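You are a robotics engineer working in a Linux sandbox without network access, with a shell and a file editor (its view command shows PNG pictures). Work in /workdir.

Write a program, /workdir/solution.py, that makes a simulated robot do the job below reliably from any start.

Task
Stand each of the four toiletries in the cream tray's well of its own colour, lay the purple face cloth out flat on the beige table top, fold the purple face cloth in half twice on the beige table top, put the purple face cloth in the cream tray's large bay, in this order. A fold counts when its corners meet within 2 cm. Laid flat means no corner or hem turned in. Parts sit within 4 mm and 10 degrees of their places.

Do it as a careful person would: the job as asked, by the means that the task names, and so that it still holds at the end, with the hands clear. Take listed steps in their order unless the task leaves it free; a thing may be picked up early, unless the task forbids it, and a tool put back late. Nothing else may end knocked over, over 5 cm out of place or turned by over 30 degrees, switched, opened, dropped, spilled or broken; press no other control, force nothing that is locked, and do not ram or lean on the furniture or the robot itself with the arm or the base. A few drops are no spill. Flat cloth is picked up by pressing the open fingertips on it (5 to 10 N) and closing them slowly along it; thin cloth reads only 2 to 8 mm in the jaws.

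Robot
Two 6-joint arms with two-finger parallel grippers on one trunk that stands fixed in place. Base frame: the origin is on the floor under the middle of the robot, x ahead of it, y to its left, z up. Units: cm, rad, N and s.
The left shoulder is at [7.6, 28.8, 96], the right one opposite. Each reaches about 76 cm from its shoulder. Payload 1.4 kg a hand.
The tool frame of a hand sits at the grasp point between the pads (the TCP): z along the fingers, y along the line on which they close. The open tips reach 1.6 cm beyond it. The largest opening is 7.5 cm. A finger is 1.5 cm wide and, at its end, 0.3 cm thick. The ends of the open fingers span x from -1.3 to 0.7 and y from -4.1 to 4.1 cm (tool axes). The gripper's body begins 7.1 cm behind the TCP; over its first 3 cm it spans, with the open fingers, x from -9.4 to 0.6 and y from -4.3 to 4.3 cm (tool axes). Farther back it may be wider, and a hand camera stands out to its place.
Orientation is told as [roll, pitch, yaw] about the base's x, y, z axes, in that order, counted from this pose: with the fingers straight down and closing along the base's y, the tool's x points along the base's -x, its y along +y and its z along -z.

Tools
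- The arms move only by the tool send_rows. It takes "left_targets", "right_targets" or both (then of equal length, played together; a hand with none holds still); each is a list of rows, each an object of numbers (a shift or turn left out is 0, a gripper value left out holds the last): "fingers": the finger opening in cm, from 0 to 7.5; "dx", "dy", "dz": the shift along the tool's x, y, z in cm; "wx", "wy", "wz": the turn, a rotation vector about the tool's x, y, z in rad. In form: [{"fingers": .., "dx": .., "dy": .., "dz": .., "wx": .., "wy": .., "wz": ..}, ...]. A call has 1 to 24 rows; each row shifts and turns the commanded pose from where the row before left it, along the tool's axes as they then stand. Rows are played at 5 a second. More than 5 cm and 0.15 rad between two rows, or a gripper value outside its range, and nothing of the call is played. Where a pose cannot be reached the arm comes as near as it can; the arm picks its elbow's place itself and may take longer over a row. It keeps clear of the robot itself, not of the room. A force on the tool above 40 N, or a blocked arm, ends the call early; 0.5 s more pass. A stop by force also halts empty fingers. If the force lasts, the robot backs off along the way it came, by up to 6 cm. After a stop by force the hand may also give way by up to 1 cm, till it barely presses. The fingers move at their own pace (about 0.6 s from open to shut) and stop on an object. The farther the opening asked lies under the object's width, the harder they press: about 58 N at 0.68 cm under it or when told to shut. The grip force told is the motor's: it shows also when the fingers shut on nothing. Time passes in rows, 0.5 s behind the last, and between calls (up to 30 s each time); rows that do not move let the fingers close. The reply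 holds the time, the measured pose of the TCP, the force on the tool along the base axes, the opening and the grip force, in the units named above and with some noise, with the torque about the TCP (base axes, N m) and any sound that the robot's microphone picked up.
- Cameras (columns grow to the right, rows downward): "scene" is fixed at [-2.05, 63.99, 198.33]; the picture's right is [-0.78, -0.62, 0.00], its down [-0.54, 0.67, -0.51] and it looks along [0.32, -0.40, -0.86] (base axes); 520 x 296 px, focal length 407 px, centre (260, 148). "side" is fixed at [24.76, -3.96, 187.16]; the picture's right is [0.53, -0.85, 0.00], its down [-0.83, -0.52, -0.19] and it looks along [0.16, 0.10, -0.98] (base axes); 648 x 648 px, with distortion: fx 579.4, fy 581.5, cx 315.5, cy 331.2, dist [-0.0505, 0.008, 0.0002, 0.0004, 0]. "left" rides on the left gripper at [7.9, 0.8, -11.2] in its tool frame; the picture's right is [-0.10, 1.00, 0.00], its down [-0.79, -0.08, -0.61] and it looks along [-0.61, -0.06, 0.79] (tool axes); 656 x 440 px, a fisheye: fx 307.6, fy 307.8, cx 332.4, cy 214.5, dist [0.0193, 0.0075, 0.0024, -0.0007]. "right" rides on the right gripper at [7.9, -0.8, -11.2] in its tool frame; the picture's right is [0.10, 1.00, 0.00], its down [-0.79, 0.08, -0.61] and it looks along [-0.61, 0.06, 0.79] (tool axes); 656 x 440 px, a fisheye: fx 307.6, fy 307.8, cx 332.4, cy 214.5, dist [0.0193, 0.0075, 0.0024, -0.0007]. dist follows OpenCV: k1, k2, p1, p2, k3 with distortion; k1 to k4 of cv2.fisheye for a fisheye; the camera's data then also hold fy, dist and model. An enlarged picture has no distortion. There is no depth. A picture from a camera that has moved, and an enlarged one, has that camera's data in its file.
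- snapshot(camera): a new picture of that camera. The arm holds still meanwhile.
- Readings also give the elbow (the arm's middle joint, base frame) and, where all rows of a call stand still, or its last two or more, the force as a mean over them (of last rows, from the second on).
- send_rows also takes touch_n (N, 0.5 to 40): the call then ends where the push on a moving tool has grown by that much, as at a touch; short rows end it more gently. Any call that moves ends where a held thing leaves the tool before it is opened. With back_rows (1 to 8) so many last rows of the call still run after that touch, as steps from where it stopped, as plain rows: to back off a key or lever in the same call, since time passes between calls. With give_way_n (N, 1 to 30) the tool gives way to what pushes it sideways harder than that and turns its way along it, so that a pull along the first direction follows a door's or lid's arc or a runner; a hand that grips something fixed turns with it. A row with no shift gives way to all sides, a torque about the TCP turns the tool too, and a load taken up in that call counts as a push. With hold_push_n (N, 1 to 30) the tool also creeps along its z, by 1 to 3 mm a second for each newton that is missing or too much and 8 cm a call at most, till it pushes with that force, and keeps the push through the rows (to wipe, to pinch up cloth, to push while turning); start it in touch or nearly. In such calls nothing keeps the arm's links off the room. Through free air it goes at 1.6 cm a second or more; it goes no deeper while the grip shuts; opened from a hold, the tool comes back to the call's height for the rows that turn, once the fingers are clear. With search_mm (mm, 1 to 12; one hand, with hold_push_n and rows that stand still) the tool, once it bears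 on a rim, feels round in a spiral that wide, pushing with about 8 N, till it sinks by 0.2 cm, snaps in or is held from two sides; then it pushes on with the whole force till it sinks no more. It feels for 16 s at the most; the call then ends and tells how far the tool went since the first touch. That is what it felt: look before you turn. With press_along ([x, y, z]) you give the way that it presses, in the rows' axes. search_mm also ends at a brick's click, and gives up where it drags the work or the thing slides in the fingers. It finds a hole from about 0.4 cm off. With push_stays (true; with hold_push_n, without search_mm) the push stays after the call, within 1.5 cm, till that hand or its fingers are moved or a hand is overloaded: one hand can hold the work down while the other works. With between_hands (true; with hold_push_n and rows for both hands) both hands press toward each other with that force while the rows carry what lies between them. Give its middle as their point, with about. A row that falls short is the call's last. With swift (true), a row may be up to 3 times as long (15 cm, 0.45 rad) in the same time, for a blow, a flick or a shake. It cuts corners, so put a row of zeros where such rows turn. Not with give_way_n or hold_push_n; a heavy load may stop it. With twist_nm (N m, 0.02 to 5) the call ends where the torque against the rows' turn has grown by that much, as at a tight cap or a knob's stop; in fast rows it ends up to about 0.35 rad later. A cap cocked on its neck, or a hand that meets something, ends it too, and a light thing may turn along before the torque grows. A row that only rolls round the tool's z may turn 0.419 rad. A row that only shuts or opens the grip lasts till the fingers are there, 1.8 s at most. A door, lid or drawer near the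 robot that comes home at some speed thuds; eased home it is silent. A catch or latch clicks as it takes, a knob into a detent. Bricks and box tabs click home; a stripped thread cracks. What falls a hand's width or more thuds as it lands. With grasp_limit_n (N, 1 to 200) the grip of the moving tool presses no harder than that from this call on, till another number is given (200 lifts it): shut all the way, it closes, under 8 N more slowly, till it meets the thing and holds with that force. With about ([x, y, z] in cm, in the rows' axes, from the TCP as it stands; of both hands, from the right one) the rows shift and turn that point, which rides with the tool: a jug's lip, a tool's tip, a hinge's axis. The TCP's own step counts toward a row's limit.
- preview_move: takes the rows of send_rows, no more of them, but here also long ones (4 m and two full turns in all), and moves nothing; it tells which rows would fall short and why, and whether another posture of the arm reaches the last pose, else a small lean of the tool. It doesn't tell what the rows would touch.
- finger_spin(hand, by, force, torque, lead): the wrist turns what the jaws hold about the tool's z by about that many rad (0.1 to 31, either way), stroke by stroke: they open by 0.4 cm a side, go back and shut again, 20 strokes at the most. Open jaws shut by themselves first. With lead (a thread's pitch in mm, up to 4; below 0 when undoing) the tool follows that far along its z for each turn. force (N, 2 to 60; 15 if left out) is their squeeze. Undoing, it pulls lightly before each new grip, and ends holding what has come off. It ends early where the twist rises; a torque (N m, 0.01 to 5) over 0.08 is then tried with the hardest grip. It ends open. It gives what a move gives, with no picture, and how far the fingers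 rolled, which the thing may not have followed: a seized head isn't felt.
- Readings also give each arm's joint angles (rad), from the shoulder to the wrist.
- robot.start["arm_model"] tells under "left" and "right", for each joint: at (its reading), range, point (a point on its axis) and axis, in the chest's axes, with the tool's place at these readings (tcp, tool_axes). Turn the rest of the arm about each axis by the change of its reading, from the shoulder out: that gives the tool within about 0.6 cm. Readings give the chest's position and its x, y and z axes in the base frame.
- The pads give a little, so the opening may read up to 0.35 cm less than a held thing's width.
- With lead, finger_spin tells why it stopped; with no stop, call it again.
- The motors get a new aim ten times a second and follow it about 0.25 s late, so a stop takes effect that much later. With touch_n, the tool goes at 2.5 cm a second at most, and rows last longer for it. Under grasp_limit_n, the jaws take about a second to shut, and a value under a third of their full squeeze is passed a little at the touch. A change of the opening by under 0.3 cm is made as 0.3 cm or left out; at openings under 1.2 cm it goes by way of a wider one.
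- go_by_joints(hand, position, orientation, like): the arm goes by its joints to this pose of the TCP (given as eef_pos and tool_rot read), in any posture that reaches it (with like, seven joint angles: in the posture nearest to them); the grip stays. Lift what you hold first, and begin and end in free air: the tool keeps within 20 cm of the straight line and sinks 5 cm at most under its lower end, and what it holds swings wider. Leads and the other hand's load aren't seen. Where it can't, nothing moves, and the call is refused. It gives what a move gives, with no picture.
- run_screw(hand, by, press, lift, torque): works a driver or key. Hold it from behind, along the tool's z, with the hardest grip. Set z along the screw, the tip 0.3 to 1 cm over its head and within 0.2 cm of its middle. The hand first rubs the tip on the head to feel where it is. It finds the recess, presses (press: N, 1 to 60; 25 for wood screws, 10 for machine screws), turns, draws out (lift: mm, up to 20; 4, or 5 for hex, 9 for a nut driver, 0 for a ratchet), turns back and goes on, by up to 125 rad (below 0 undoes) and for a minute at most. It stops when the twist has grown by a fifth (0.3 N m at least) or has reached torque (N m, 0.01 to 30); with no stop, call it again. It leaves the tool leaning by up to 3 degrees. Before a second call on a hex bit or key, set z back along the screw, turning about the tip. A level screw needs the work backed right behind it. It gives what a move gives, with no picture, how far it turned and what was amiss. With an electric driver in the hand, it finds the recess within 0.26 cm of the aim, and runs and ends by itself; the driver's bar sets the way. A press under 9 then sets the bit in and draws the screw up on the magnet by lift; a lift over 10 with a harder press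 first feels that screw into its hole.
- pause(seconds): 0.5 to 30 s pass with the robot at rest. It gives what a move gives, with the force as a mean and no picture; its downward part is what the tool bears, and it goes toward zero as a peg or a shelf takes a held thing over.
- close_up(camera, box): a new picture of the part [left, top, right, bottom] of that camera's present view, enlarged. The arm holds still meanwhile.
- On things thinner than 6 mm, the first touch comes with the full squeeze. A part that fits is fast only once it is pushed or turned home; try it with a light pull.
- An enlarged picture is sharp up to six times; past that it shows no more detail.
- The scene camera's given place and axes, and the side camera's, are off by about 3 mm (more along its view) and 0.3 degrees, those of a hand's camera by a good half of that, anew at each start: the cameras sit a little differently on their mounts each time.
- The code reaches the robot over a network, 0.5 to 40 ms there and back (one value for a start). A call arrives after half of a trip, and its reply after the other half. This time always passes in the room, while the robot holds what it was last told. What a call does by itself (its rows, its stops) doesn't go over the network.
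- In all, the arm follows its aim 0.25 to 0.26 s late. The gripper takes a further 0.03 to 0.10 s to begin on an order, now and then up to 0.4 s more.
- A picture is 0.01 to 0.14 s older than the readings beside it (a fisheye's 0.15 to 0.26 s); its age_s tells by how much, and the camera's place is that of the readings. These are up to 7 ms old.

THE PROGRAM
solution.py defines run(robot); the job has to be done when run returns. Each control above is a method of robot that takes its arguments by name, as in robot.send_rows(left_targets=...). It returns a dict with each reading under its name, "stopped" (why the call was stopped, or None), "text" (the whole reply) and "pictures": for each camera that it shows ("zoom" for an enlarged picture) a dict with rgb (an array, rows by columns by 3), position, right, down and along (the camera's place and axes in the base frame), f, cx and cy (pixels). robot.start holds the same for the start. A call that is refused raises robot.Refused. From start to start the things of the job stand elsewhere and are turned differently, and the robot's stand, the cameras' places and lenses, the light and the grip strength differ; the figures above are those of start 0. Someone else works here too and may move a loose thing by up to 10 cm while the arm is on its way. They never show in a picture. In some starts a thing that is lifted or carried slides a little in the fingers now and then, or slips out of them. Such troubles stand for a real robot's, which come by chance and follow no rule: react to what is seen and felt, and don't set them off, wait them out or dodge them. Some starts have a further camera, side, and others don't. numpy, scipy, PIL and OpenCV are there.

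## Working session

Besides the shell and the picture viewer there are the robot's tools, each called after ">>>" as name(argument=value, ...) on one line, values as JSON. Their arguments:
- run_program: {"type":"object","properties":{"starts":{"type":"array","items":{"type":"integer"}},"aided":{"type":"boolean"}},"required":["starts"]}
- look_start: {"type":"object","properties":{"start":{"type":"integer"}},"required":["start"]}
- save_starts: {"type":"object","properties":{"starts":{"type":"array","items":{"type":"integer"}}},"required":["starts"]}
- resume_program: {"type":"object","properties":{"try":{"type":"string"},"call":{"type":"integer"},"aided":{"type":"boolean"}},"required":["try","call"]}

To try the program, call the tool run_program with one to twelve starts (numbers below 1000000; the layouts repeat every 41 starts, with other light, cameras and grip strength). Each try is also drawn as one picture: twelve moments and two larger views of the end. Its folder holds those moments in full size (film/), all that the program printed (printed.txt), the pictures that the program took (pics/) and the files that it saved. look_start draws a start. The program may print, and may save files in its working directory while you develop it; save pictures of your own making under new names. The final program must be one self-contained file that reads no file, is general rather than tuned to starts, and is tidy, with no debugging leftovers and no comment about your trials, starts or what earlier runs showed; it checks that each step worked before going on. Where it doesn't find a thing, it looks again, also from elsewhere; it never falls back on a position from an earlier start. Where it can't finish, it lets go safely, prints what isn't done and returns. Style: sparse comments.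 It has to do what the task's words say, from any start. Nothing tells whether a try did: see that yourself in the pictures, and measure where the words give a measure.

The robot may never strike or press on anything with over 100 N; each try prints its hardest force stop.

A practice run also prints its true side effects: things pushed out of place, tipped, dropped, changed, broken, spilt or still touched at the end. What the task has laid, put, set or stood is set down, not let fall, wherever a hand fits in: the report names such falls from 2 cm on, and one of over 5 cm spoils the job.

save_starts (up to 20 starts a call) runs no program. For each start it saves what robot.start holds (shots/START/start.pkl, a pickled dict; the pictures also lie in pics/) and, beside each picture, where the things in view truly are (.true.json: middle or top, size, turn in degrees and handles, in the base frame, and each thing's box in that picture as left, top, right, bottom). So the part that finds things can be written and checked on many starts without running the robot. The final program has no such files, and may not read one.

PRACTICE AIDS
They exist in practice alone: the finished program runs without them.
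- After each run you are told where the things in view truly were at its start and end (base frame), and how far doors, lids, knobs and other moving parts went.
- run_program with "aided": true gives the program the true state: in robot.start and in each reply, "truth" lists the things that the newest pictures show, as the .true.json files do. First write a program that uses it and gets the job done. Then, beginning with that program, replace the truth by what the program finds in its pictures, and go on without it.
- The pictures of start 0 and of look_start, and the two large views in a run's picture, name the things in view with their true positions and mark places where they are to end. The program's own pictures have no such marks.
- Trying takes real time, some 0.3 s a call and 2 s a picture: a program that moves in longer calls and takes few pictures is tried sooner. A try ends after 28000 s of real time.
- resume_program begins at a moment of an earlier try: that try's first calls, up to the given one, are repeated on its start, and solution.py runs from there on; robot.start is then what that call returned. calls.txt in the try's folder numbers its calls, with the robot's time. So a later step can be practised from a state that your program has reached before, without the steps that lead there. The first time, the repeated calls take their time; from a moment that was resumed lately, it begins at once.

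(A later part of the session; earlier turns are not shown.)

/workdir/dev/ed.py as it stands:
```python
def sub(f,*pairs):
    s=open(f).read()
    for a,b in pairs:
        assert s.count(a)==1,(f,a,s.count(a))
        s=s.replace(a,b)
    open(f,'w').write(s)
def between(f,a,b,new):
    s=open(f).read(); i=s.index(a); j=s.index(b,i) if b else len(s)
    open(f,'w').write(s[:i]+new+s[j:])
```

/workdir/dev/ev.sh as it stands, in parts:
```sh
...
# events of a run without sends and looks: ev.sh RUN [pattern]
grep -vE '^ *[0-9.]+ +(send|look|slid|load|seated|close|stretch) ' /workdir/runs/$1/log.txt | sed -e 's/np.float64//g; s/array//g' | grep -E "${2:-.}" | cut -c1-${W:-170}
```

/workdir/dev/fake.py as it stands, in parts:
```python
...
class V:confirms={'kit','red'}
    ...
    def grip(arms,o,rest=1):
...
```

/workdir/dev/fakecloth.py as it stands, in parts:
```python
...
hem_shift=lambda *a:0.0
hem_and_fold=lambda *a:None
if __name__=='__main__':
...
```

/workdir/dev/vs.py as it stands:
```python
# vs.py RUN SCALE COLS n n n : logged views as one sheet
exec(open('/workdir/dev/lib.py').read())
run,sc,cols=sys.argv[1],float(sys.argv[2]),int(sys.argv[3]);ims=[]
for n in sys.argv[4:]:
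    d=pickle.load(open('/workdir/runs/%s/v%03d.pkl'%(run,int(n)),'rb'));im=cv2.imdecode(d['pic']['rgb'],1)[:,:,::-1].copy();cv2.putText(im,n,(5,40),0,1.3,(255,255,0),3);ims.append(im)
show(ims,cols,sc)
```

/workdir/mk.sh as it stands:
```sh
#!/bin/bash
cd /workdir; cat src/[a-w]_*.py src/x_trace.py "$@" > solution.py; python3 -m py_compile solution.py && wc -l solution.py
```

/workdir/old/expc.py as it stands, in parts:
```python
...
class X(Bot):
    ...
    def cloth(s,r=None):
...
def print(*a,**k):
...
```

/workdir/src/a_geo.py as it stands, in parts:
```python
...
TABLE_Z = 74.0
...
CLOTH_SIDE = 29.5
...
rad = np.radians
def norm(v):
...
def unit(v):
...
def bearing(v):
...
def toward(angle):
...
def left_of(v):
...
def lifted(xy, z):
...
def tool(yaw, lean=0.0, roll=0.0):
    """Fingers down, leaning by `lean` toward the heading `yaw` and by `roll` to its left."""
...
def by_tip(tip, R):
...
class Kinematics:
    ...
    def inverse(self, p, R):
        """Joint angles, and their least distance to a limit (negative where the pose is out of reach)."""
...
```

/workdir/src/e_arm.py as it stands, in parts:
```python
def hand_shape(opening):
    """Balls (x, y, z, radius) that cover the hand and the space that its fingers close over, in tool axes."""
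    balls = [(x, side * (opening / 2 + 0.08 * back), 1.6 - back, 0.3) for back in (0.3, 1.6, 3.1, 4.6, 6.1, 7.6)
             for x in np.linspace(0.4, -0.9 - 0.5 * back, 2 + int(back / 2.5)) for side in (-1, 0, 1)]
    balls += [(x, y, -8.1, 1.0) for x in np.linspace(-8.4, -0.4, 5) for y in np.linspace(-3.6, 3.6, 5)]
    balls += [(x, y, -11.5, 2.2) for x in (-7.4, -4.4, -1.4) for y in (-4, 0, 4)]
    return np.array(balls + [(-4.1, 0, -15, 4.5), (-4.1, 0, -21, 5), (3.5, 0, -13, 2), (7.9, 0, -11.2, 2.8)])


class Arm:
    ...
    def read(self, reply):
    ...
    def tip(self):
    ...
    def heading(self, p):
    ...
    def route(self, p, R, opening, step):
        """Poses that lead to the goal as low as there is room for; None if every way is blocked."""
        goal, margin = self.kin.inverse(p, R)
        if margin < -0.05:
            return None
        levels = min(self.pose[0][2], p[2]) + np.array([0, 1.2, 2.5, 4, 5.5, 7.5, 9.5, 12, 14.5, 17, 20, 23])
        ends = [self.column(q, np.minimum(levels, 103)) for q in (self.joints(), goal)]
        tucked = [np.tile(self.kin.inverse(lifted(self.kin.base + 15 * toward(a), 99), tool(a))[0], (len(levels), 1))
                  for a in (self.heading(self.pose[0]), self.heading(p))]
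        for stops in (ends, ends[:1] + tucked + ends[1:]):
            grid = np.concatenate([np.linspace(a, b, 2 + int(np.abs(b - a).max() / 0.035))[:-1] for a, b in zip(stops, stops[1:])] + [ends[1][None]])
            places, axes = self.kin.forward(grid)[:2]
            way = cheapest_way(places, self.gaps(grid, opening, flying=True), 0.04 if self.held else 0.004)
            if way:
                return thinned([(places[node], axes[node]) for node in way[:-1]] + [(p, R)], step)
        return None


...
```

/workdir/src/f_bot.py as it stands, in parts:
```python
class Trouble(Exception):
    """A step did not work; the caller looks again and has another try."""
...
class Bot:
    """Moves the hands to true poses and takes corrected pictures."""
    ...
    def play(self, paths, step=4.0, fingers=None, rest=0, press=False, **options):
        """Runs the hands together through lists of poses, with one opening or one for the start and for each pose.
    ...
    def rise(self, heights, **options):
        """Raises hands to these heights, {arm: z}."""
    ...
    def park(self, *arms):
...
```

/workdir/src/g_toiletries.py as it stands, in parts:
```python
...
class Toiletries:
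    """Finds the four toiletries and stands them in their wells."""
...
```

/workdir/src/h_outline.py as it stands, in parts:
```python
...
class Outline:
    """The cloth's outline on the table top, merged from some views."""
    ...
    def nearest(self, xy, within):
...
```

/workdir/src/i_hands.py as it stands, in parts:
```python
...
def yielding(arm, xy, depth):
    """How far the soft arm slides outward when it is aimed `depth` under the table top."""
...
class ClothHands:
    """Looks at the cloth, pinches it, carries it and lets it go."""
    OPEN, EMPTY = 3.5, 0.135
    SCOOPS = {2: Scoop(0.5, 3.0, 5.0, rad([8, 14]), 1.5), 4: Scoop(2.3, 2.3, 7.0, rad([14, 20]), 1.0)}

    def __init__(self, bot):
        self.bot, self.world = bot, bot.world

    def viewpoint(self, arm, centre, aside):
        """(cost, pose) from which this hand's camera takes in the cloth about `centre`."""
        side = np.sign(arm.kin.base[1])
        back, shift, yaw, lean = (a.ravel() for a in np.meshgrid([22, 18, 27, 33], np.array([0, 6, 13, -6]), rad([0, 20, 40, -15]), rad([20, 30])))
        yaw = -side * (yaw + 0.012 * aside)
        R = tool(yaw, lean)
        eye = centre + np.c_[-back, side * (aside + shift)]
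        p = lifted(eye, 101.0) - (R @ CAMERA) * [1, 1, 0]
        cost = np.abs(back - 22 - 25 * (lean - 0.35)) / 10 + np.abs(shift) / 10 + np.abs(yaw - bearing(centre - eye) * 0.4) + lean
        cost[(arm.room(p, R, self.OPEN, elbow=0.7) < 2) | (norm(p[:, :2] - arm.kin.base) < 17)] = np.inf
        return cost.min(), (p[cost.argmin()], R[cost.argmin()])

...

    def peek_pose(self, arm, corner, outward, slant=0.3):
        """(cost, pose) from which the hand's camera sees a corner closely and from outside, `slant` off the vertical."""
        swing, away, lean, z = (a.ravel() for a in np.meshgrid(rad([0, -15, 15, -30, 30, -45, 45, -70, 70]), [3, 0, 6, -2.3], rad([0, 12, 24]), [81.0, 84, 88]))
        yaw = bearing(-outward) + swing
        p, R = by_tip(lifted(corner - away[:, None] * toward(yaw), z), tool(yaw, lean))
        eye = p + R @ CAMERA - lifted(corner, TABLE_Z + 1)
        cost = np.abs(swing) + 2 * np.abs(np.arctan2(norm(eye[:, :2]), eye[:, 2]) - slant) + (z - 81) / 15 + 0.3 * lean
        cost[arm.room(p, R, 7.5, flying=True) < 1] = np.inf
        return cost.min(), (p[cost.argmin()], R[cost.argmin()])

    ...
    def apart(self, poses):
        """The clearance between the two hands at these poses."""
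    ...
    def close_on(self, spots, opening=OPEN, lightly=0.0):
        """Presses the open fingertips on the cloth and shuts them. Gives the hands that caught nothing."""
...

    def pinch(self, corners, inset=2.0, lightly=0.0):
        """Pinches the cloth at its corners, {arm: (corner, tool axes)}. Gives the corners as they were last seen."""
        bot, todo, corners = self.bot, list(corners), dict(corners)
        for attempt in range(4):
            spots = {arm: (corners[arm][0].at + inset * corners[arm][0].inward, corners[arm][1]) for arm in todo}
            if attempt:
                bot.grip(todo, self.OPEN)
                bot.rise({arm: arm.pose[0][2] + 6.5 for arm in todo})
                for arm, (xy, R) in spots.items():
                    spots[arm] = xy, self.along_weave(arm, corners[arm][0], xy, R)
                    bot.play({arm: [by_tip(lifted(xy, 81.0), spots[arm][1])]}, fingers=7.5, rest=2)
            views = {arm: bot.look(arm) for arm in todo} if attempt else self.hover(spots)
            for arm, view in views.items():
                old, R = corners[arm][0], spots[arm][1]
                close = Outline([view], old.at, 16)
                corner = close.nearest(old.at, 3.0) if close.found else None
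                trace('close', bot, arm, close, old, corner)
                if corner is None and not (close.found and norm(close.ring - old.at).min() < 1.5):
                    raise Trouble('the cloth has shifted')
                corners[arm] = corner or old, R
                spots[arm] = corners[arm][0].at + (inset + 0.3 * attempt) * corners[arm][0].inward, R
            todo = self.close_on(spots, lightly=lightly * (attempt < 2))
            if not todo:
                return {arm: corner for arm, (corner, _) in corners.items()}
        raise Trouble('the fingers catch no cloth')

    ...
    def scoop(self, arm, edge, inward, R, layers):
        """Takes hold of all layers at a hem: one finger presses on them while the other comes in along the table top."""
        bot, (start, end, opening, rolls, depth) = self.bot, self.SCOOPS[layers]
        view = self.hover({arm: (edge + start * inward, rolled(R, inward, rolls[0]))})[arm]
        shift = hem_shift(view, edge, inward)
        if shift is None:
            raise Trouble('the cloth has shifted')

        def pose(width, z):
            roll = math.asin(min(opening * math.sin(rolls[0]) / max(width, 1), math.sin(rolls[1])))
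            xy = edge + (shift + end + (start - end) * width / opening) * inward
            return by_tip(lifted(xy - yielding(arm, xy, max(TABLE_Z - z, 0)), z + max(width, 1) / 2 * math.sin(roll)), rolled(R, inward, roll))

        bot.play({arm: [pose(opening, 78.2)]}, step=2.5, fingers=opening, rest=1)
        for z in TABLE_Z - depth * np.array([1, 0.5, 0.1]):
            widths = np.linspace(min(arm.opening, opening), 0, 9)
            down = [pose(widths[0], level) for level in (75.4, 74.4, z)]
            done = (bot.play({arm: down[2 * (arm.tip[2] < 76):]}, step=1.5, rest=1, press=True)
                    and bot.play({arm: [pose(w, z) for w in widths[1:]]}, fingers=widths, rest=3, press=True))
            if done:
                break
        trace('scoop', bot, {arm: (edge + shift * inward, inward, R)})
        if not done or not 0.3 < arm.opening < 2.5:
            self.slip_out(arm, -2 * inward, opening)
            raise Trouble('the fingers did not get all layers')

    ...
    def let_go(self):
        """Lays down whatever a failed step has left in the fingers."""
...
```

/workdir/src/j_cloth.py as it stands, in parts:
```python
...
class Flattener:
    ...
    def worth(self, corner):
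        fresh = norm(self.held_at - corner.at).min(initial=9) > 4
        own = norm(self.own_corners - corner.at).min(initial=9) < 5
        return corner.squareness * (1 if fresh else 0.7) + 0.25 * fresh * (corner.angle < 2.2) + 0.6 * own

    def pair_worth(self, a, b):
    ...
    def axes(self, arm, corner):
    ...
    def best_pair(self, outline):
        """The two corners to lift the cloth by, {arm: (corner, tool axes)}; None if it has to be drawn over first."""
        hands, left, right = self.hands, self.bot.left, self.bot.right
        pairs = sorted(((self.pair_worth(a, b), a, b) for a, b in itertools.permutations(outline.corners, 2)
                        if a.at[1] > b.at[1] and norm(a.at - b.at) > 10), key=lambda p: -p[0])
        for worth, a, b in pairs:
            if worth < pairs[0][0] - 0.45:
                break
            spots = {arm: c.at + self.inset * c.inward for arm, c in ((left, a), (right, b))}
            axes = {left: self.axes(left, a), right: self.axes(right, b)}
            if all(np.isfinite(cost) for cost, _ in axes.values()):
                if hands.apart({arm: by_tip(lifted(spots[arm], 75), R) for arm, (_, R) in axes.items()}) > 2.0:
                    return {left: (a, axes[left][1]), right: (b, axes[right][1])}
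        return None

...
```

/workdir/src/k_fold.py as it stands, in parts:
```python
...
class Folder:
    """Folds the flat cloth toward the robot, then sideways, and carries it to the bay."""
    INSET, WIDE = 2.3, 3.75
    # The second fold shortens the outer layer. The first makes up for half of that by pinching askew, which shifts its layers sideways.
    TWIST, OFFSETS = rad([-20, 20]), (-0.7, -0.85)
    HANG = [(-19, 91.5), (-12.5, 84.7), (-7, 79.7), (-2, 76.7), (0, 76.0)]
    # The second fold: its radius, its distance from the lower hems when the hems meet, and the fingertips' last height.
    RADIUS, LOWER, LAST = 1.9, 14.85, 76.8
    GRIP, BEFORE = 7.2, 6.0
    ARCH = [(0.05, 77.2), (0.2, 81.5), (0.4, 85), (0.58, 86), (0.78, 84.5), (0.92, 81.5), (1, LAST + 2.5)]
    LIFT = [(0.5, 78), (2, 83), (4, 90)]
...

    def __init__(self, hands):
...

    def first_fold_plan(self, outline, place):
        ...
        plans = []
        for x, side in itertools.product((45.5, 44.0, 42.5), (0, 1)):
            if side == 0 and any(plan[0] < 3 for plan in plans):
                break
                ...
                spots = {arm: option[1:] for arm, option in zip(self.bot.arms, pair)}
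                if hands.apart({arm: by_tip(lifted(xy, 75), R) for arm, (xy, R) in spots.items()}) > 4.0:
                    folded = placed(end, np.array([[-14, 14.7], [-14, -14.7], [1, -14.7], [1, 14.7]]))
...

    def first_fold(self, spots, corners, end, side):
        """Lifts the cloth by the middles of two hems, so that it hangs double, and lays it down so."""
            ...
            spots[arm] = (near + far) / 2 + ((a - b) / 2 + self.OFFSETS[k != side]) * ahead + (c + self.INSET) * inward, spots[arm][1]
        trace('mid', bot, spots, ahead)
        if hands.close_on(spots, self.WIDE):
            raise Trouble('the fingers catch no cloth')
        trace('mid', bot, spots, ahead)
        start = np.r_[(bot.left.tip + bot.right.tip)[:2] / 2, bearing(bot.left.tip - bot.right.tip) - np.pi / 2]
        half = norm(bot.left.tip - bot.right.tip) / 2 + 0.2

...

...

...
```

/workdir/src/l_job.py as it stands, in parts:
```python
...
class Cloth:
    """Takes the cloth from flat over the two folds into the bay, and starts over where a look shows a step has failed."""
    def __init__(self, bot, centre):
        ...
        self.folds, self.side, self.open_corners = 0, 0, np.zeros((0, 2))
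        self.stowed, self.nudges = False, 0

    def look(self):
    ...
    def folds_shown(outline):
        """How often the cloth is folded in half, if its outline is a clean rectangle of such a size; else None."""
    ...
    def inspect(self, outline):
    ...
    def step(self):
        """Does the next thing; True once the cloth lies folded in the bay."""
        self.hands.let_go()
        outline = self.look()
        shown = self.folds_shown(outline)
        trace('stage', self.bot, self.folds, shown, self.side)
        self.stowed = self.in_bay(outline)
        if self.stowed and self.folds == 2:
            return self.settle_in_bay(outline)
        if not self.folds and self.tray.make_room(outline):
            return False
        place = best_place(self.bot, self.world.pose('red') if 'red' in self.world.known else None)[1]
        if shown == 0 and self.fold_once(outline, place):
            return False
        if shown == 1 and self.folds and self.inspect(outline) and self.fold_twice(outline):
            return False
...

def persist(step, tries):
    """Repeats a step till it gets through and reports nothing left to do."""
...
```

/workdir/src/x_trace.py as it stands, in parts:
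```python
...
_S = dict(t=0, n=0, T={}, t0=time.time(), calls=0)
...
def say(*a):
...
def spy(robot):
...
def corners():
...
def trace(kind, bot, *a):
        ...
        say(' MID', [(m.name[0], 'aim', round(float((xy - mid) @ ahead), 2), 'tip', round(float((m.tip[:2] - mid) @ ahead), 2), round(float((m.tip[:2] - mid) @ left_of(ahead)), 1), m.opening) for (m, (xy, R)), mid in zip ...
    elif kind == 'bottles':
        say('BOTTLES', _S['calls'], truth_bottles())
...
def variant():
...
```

```bash
cd /workdir; for r in 164 169 171 177 181 193 197 204; do grep -A12 -E " middle .* right" runs/068_start$r/log.txt | grep PINCH | cut -c1-190 | sed "s/^/$r/"; done; echo; grep -h PINCH runs/068*/log.txt runs/056*/log.txt | grep -oE "\('[lr]', [0-9.]+, \[[^]]*\], \[[^]]*\], -?[0-9]+, [0-9]+\)" | tr -d "()[],'" | awk '{printf "%s %s z%s F%s yaw%s lean%s\n",$1,$2,$5,$8,$9,$10}' | sort -k2,2n | head -24 | column -c 160
```

```text
164428.1  PINCH [('l', 0.39, [0.1, 0.1, 74.1], [1.0, -2.0, 7.0], -109, 10), ('r', 0.39, [0.1, -0.1, 74.2], [2.0, 2.0, 12.0], 71, 5)]
169326.6  PINCH [('l', 0.0, [-0.0, 0.0, 74.2], [-1.0, -0.0, 8.0], -108, 0), ('r', 0.38, [-0.1, -0.1, 74.3], [-2.0, -0.0, 11.0], 72, 0)]
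169419.2  PINCH [('l', 0.0, [0.1, 0.0, 74.2], [-1.0, -0.0, 9.0], -110, 0), ('r', 0.38, [-0.0, -0.1, 74.2], [0.0, 1.0, 10.0], 70, 0)]
169438.9  PINCH [('l', 0.37, [0.3, -0.0, 74.2], [-1.0, -0.0, 8.0], -107, 0), ('r', 0.58, [0.1, -0.1, 74.3], [-0.0, 1.0, 10.0], 73, 0)]
171302.5  PINCH [('l', 0.38, [0.2, 0.0, 74.0], [-2.0, -0.0, 8.0], -110, 0), ('r', 0.38, [0.0, 0.0, 74.2], [2.0, 2.0, 8.0], 70, 0)]
177325.0  PINCH [('l', 0.28, [-0.0, -0.1, 74.2], [1.0, -1.0, 7.0], -71, 5), ('r', 0.18, [0.2, -0.2, 74.2], [-3.0, 1.0, 12.0], -251, 0)]
177430.4  PINCH [('l', 0.32, [-0.1, -0.0, 74.2], [-1.0, -0.0, 8.0], -72, 0), ('r', 0.26, [0.2, 0.0, 74.2], [0.0, 1.0, 10.0], -252, 0)]
181254.1  PINCH [('l', 0.37, [-0.2, 0.1, 74.0], [-0.0, -1.0, 11.0], -69, 0), ('r', 0.39, [0.1, 0.2, 74.3], [-1.0, 0.0, 8.0], -249, 10)]
193762.3  PINCH [('l', 0.57, [-0.1, 0.0, 73.9], [-1.0, 0.0, 10.0], -69, 0), ('r', 0.39, [0.3, 0.1, 74.1], [1.0, 1.0, 8.0], -249, 0)]
197278.9  PINCH [('l', 0.53, [0.1, -0.0, 74.2], [-1.0, -0.0, 10.0], -111, 0), ('r', 0.39, [-0.1, -0.1, 74.2], [0.0, 1.0, 8.0], 69, 0)]
204364.5  PINCH [('l', 0.34, [0.2, 0.1, 74.2], [-1.0, -0.0, 9.0], -107, 5), ('r', 0.0, [0.2, -0.1, 74.2], [-2.0, 0.0, 12.0], 73, 0)]
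204394.1  PINCH [('l', 0.47, [0.3, -0.0, 74.3], [-2.0, 1.0, 9.0], -108, 5), ('r', 0.52, [0.0, -0.1, 74.1], [-1.0, 0.0, 11.0], 72, 0)]
bash: column: command not found
```

```bash
cd /workdir; awk '$1>455 && $1<485' runs/068_start169/log.txt | grep -vE "peek|shape" | sed -e 's/np.float64//g; s/array//g' | cut -c1-200 | tail -22; export OMP_NUM_THREADS=1; python3 dev/vs.py 068_start169 0.6 3 $(awk '$1>460 && $1<485' runs/068_start169/log.txt | grep " look" | awk '{print $3}' | tail -6)
```

```text
455.4 FOLD 1 [[-1.8, -1.3, 75.1, 75.0], [-1.5, -1.5, 74.3, 74.3]] hems 29.4 29.2 idx [2 1 3 0]
459.0   send 260 [('l', 9, [30.74, 9.89, 82.83], 7.5, [-0.0, 0.0, 1.0]), ('r', 9, [31.81, -18.57, 82.62], 7.49, [-1.0, -0.0, 1.0])] 
459.0  look 74 left [43] {'kit'} kit [46.44 29.89  0.17] red [ 31.18 -28.08   0.  ] sl [0.  0.  0.1 0.  0.2 0.1] real 1522
459.0  look 75 right [46, 43] {'red'} kit [46.45 29.89  0.17] red [ 31.18 -28.08   0.  ] sl [-0.   0.1  0.  -0.1  0.1 -0. ] real 1527
464.2   send 265 [('r', 18, [16.38, -46.08, 98.95], 7.49, [3.0, -3.0, 3.0])] 
466.8   send 266 [('l', 10, [35.82, 11.16, 82.45], 7.5, [-2.0, 1.0, 0.0])] 
466.8  look 76 left [50] {'kit'} kit [46.41 29.9   0.17] red [ 31.18 -28.08   0.  ] sl [ 0.   0.  -0.  -0.   0.2 -0.1] real 1543
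468.1   send 268 [('l', 2, [36.09, 11.06, 80.16], 5.0, [0.0, -0.0, 1.0])] 
469.8   send 269 [('l', 6, [35.99, 11.01, 76.3], 4.99, [1.0, 0.0, 12.0])] 
472.6   send 270 [('l', 11, [35.96, 11.58, 76.03], 0.7, [-1.0, 7.0, 16.0])] 
472.6  SCOOP [('l', 0.7, -0.0, 2, 0, [-1.0, 7.0, 16.0])] [[32.1, -18.2, 74.3], [30.7, -19.8, 74.3], [29.3, 9.7, 75.1], [30.9, 11.0, 75.2]]
477.0   send 271 [('l', 19, [36.39, -9.26, 78.47], 0.41, [3.0, -0.0, -2.0])] 
477.0  look 77 left [41] set() kit [46.42 29.9   0.17] red [ 31.17 -28.1    0.  ] sl [-0.4  0.3  0.2  0.1  0.3 -0.1] real 1585
478.2   send 273 [('l', 2, [36.54, -9.13, 77.42], 0.43, [-1.0, 5.0, 1.0])] 
479.6   send 274 [('l', 4, [37.09, -11.72, 77.63], 6.04, [-0.0, 2.0, 1.0])] 
480.8   send 275 [('l', 3, [36.2, -10.68, 84.13], 6.02, [1.0, -2.0, -0.0])] 
484.5   send 276 [('l', 14, [26.98, 2.7, 101.15], 7.5, [1.0, -1.0, 0.0]), ('r', 14, [27.07, -26.46, 101.08], 7.49, [0.0, -1.0, 0.0])] 
484.5  look 78 left [46] {'red'} kit [45.74  9.28  0.2 ] red [ 31.15 -28.16   0.  ] sl [ 0.   0.1  0.1 -0.   0.  -0.2] real 1604
484.5  look 79 right [31] {'red'} kit [45.74  9.3   0.2 ] red [ 31.14 -28.14   0.  ] sl [-0. -0. -0. -0.  0.  0.] real 1606
484.5 OUTLINE 24 seen 1.0 area 0.25 open 0.52 [[32.3, -18.1, 74.3], [31.1, -19.7, 74.3], [29.5, 9.5, 75.0], [31.2, 11.0, 74.9]] call 278
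484.5 STAGE 278 2 None 0 [2.0, 2.3, 27.7, 29.1, 29.2, 30.7] [[32.3, -18.1, 74.3], [31.1, -19.7, 74.3], [29.5, 9.5, 75.0], [31.2, 11.0, 74.9]]
484.5 FOLD 2 L1 [32.3, -18.1, 74.3] L2..4 [[-1.2, 1.6, 74.3], [-2.8, -27.6, 75.0], [-1.1, -29.1, 74.9]] spread 30.7
```

View /workdir/view/m.png

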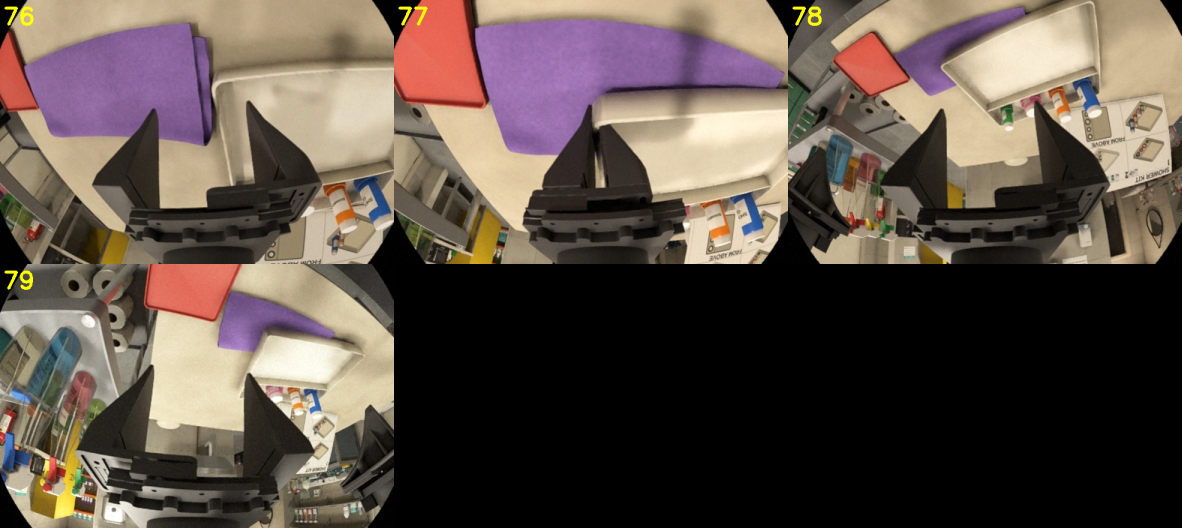

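```bash
cd /workdir; export OMP_NUM_THREADS=1; python3 - <<'EOF'
exec(open('dev/ed.py').read())
sub('src/e_arm.py',
("for side in (-1, 0, 1)]","for side in np.linspace(-1, 1, 9 if back < 2 else 3)]"),
("""        tucked = [np.tile(self.kin.inverse(lifted(self.kin.base + 15 * toward(a), 99), tool(a))[0], (len(levels), 1))
                  for a in (self.heading(self.pose[0]), self.heading(p))]
        for stops in (ends, ends[:1] + tucked + ends[1:]):
""","""        tucked = [np.tile(self.kin.inverse(lifted(self.kin.base + 15 * toward(a), 99), tool(a))[0], (len(levels), 1))
                  for a in (self.heading(self.pose[0]), self.heading(p), self.heading(p) - 0.5 * np.sign(self.kin.base[1]))]
        for detour in ([], tucked[:2], tucked[::2]):
            stops = ends[:1] + detour + ends[1:]
"""))
sub('src/i_hands.py',
("""        self.bot, self.world = bot, bot.world

    def viewpoint""","""        self.bot, self.world = bot, bot.world
        self.setbacks, self.dice = 0, np.random.default_rng(0)

    def whim(self, *shape):
        \"\"\"A random cost that grows with each setback in a row, so that the next try differs.\"\"\"
        return 0.4 * self.setbacks * self.dice.random(shape)

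    def viewpoint"""),
("bearing(centre - eye) * 0.4) + lean\n","bearing(centre - eye) * 0.4) + lean + self.whim(len(lean))\n"),
("""        if not done or not 0.3 < arm.opening < 2.5:
""","""        if not done or not 0.3 < arm.opening < 2.5 or (arm.tip[:2] - edge) @ inward < shift + end - 1.6:
"""),
("""    def pinch(self, corners""","""    def smooth_out(self, spots, opening):
        \"\"\"Undoes a pinch: presses the pleat down again and opens the fingers along the cloth.\"\"\"
        bot = self.bot
        bot.play({arm: [by_tip(lifted(xy - yielding(arm, xy, 1.2), TABLE_Z - 1.2), R)] for arm, (xy, R) in spots.items()}, step=1.5, rest=1, press=True)
        bot.grip(spots, opening + 0.5)
        bot.rise({arm: arm.pose[0][2] + 2.5 for arm in spots}, step=2.5)

    def pinch(self, corners"""),
("""            if hands.apart""","""            if hands.apart""") if 0 else ("EMPTY = 3.5, 0.135","EMPTY = 3.5, 0.135"))
sub('src/j_cloth.py',
("+ 0.6 * own\n","+ 0.6 * own + self.hands.whim()\n"),
("""                if hands.apart({arm: by_tip(lifted(spots[arm], 75), R) for arm, (_, R) in axes.items()}) > 2.0:
""","""                if all(hands.apart({arm: by_tip(lifted(spots[arm], z), R) for arm, (_, R) in axes.items()}) > 3.0 for z in (75, 81)):
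"""),
("if worth < pairs[0][0] - 0.45:","if worth < pairs[0][0] - 0.45 or hands.setbacks % 3 == 2:"))
sub('src/k_fold.py',
("""        trace('mid', bot, spots, ahead)
        if hands.close_on(spots, self.WIDE):
            raise Trouble('the fingers catch no cloth')
        trace('mid', bot, spots, ahead)
""","""        self.pinch_middle(spots, corners, side)
"""),
("""    def first_fold(self""","""    def mismatch(self, corners):
        \"\"\"How each near corner would lie beyond and left of its far corner, folded about the line between the hands.\"\"\"
        along, shifts = unit((self.bot.left.tip - self.bot.right.tip)[:2]), []
        for k, arm in enumerate(self.bot.arms):
            close, middle = Outline([self.bot.look(arm)], arm.tip, 20), corners[:, k].mean(0)
            near, far = (close.nearest(middle + 0.87 * (xy - middle), 3.5) if close.found else None for xy in corners[:, k])
            shifts.append([(2 * arm.tip[:2] - near.at - far.at) @ left_of(along), (near.at - far.at) @ along] if near and far else [np.nan] * 2)
        return np.array(shifts)

    def pinch_middle(self, spots, corners, side):
        bot, hands = self.bot, self.hands
        ahead = unit((corners[1] - corners[0]).sum(0))
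        for attempt in range(6):
            trace('mid', bot, spots, ahead)
            empty = hands.close_on(spots, self.WIDE)
            trace('mid', bot, spots, ahead)
            if not empty:
                bot.play({arm: [by_tip(lifted(xy, 76.0), R)] for arm, (xy, R) in spots.items()}, step=1.5, rest=2)
                shifts = self.mismatch(corners)
                trace('tent', bot, shifts)
                if attempt >= 2 and min(arm.opening for arm in spots) > hands.EMPTY:
                    return
            hands.smooth_out(spots, self.WIDE)
        raise Trouble('the fingers catch no cloth')

    def first_fold(self"""))
sub('src/l_job.py',
("""        \"\"\"Does the next thing; True once the cloth lies folded in the bay.\"\"\"
        self.hands.let_go()
        outline = self.look()
        shown = self.folds_shown(outline)
""","""        \"\"\"Does the next thing; True once the cloth lies folded in the bay.\"\"\"
        self.hands.setbacks += self.busy
        self.busy = True
        self.hands.let_go()
        if self.hands.setbacks % 3 == 2:
            self.bot.park(*self.bot.arms)
        done = self.advance(self.look())
        self.busy, self.hands.setbacks = False, 0
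        return done

    def advance(self, outline):
        shown = self.folds_shown(outline)
        self.folds *= outline.area < 0.75 * CLOTH_SIDE ** 2
"""),
("self.stowed, self.nudges = False, 0","self.stowed, self.busy, self.nudges = False, False, 0"))
sub('src/x_trace.py',("    elif kind == 'bottles':","""    elif kind == 'tent':
        if corners() is None: return say(' TENT', a[0].round(2).tolist())
        c = corners()[:, :2][_S['idx']]; along = unit((bot.left.tip - bot.right.tip)[:2])
        true = [[(2 * m.tip[:2] - c[0, k] - c[1, k]) @ left_of(along), (c[0, k] - c[1, k]) @ along, norm(c[0, k] - c[1, k])] for k, m in enumerate(bot.arms)]
        say(' TENT', a[0].round(2).tolist(), 'true', np.round(true, 2).tolist(), [m.opening for m in bot.arms], 'view', _S['n'])
    elif kind == 'bottles':"""))
EOF
python3 dev/t1.py | head -3; cd dev; (python3 fakecloth.py $(seq 0 2 40) > ../view/f0.txt 2>&1 &) ; sed -i 's/^hem_and_fold=lambda \*a:None/hem_and_fold=lambda *a:None\nFolder.pinch_middle=lambda s,sp,*a:s.hands.close_on(sp,s.WIDE)/' fakecloth.py; pkill -f fakecloth; (python3 fakecloth.py $(seq 0 2 40) > ../view/f0.txt 2>&1 &) ; python3 fakecloth.py $(seq 1 2 40) > ../view/f1.txt 2>&1; sleep 10; cat ../view/f0.txt ../view/f1.txt | sort -n | sed -e 's/stow([^)]*)/stow/; s/spread/s/g' | cut -c1-170
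```

```text
121
0 [43.5 -7.5] -3.4 slide[ 0. -7.] 0.2 draw s s F1(4,4 x44 s1) F2(r0+1) stow DONE slide[0. 7.] 187 12s
1 [43.5 11. ] -5.3 slide[  0. -13.] 1.1 draw s s F1(0,9 x46 s1) F2(l9+1) stow DONE slide[ 0. 13.] 204 14s
2 [44.5 -2.5] -6.6 slide[  0. -12.] -0.0 draw s s F1(0,0 x46 s1) F2(r0+1) stow DONE slide[ 0. 12.] 199 12s
3 [43.5  8.5] -2.0 slide[ 0. -8.] 0.9 s s s F1(0,4 x46 s1) F2(l15+1) stow DONE slide[0. 8.] 217 12s
4 [44.5  0. ] -1.9 slide[ 0. -8.] 1.3 draw s s F1(0,0 x46 s1) F2(r0+1) stow DONE slide[0. 8.] 196 12s
5 [43.5 -4. ] -5.0 slide[ 0. -7.] -1.7 draw s s F1(0,0 x42 s0) s drawH drawH slide[0. 7.] 212 13s
6 [44.5  0. ] 1.3 1.3 draw s s F1(0,0 x46 s0) F2(l0-1) stow DONE 171 11s
7 [46.5  2.5] -6.2 slide[  0. -12.] -0.0 s s s F1(0,0 x46 s0) F2(l0-1) stow DONE slide[ 0. 12.] 219 12s
8 [44.5  1. ] -1.0 slide[  0. -10.] 1.4 draw s s F1(0,0 x46 s0) F2(l0-1) stow DONE slide[ 0. 10.] 196 13s
9 [42.5 13. ] -6.6 slide[  0. -12.] 0.6 draw s s F1(0,15 x46 s1) F2(l4+1) stow DONE slide[ 0. 12.] 214 15s
10 [42.5 -0.5] 1.0 1.0 s s s F1(0,0 x46 s1) F2(r0+1) stow DONE 181 12s
11 [44.5  2.5] 1.2 1.2 draw s s F1(0,0 x46 s0) F2(l0-1) stow DONE 181 12s
12 [42.5 12.5] 0.9 0.9 draw s s F1(0,10 x46 s0) F2(l0-1) stow DONE 182 12s
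13 [44.5 -7.5] 0.4 slide[ 0. -2.] 1.1 draw s s F1(0,0 x46 s1) F2(r0+1) stow DONE slide[0. 2.] 190 12s
14 [ 42.5 -10. ] -4.4 slide[  0. -13.] 0.8 draw s s F1(4,0 x46 s1) F2(r0+1) stow DONE slide[ 0. 13.] 191 12s
15 [42.5  3.5] -1.7 slide[  0. -12.] 1.0 s s s F1(0,0 x46 s0) F2(l0-1) stow DONE slide[ 0. 12.] 212 12s
16 [43.5 11. ] -2.3 slide[  0. -10.] 1.1 draw s s F1(0,9 x46 s1) F2(l9+1) stow DONE slide[ 0. 10.] 208 13s
17 [42.5  8.5] -2.4 slide[ 0. -8.] 0.0 draw s s F1(0,4 x46 s1) F2(l15+1) stow DONE slide[0. 8.] 204 12s
18 [44.5  0.5] 0.7 slide[ 0. -4.] 1.2 draw s s F1(0,0 x46 s0) F2(l0-1) stow DONE slide[0. 4.] 197 11s
19 [42.5  5.5] 0.5 slide[  0. -10.] 1.2 s s s F1(0,0 x46 s1) F2(r0+1) stow DONE slide[ 0. 10.] 218 12s
20 [44.5  1.5] 0.5 slide[  0. -12.] 1.4 s s s F1(0,0 x46 s0) F2(l0-1) stow DONE slide[ 0. 12.] 203 12s
21 [42.5 13. ] -5.0 slide[ 0. -8.] 0.6 draw s s F1(0,15 x46 s0) F2(l0-1) stow DONE slide[0. 8.] 209 13s
22 [44.5  4.5] -3.7 slide[  0. -11.] 1.2 s s s F1(0,0 x46 s0) F2(l0-1) stow DONE slide[ 0. 11.] 206 12s
23 [43.5  6. ] -0.1 slide[  0. -10.] 1.3 s s s F1(0,0 x46 s1) F2(r0+1) stow DONE slide[ 0. 10.] 214 11s
24 [42.5 12.5] -0.7 -0.7 draw s s F1(0,10 x46 s0) F2(l0-1) stow DONE 184 11s
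25 [44.5 -4. ] -1.4 slide[ 0. -6.] 1.2 draw s s F1(0,0 x46 s1) F2(r0+1) stow DONE slide[0. 6.] 179 10s
26 [44.5 -6. ] -3.1 slide[ 0. -9.] 1.1 draw s s F1(4,4 x46 s1) F2(r0+1) stow DONE slide[0. 9.] 189 11s
27 [42.5 12.5] -0.9 slide[ 0. -8.] -0.1 draw s s F1(0,10 x46 s0) F2(l0-1) stow DONE slide[0. 8.] 204 13s
28 [44.5 -8. ] 1.1 1.1 draw s s F1(0,0 x46 s1) F2(r0+1) stow DONE 166 10s
29 [42.5 13.5] 0.5 0.5 draw s s F1(0,15 x46 s1) F2(l4+1) stow DONE 187 13s
30 [43.5 -3. ] -4.9 slide[  0. -10.] -0.1 s s s F1(0,0 x46 s0) F2(l0-1) stow DONE slide[ 0. 10.] 222 12s
31 [44.5  8.5] 1.0 1.0 s s s F1(0,4 x46 s0) F2(l0-1) stow DONE 183 12s
32 [44.5  1. ] 0.5 slide[ 0. -7.] 1.4 s s s F1(0,0 x46 s0) F2(l0-1) stow DONE slide[0. 7.] 201 11s
33 [44.5  5.5] 1.0 1.0 s s s F1(0,0 x46 s0) F2(l0-1) stow DONE 189 11s
34 [42.5 13.5] 0.5 0.5 draw s s F1(0,15 x46 s1) F2(l4+1) stow DONE 183 12s
35 [44.5  5. ] 1.3 1.3 draw s s F1(0,0 x46 s0) F2(l0-1) stow DONE 172 10s
36 [44.5 -6. ] 1.1 1.1 draw s s F1(0,0 x46 s1) F2(r0+1) stow DONE 165 10s
37 [42.5  1. ] 0.3 slide[ 0. -5.] 1.0 s s s F1(0,0 x46 s1) F2(r0+1) stow DONE slide[0. 5.] 207 12s
38 [44.5  0.5] -1.9 slide[ 0. -8.] 1.3 draw s s F1(0,0 x46 s0) F2(l0-1) stow DONE slide[0. 8.] 204 11s
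39 [44.5  5.5] 0.4 slide[ 0. -8.] 1.3 draw s s F1(0,0 x46 s0) F2(l0-1) stow DONE slide[0. 8.] 199 12s
40 [42.5 -8.5] -5.5 slide[ 0. -8.] -1.3 draw s s F1(4,0 x46 s0) F2(r15-1) stow DONE slide[0. 8.] 200 12s
```

```bash
cd /workdir; export OMP_NUM_THREADS=1; python3 - <<'EOF'
exec(open('dev/ed.py').read())
sub('src/k_fold.py',("(45.5, 44.0, 42.5)","(45.5, 44.0, 42.5, 48.0, 50.5)"),("14.85, 76.8","15.05, 76.8"))
sub('src/i_hands.py',("slant=0.3","slant=0.15"))
sub('src/l_job.py',("if shown == 1 and self.folds and self.inspect(outline) and","if shown == 1 and self.folds and"))
EOF
cat > src/y_cloth.py <<'EOF'


def run(robot):
    import resource
    spy(robot)
    k = variant()
    if k % 2:
        Folder.WIDE, Folder.TWIST = 5.4, rad([-14, 14])
    say('VARIANT', k % 2)
    try:
        bot = Bot(robot)
        toiletries = Toiletries(bot)
        persist(toiletries.survey, 3)
        bot.world.berth = 0.5
        cloth = Cloth(bot, np.median(toiletries.cloth, 0) if len(toiletries.cloth) else None)
        cloth.tray.slides = 9
        while _S['t'] < (400 if cloth.folds else 290) and not persist(cloth.step, 1):
            pass
        cloth.hands.let_go()
    except Exception:
        print(traceback.format_exc()[-600:])
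    say('END', resource.getrusage(resource.RUSAGE_SELF).ru_maxrss // 1024)
    print(_S['t'], _S['calls'], round(time.time() - _S['t0']), resource.getrusage(resource.RUSAGE_SELF).ru_maxrss // 1024)
EOF
cd dev; python3 fakecloth.py 5 40 | cut -c1-200; cd ..; rm -rf view/lock*; ./mk.sh src/y_cloth.py
```

```text
5 [43.5 -4. ] -5.0 slide[ 0. -7.] -1.7 draw spread spread F1(0,0 x48 s1) F2(r0+1) stow(l0 in0 body100 R29 c0.7) DONE slide[0. 7.] 193 11s
40 [42.5 -8.5] -5.5 slide[ 0. -8.] -1.3 draw spread spread F1(4,0 x46 s0) F2(r15-1) stow(l20 in0 body-12 R29 c1.6) DONE slide[0. 8.] 197 10s
2750 solution.py
```

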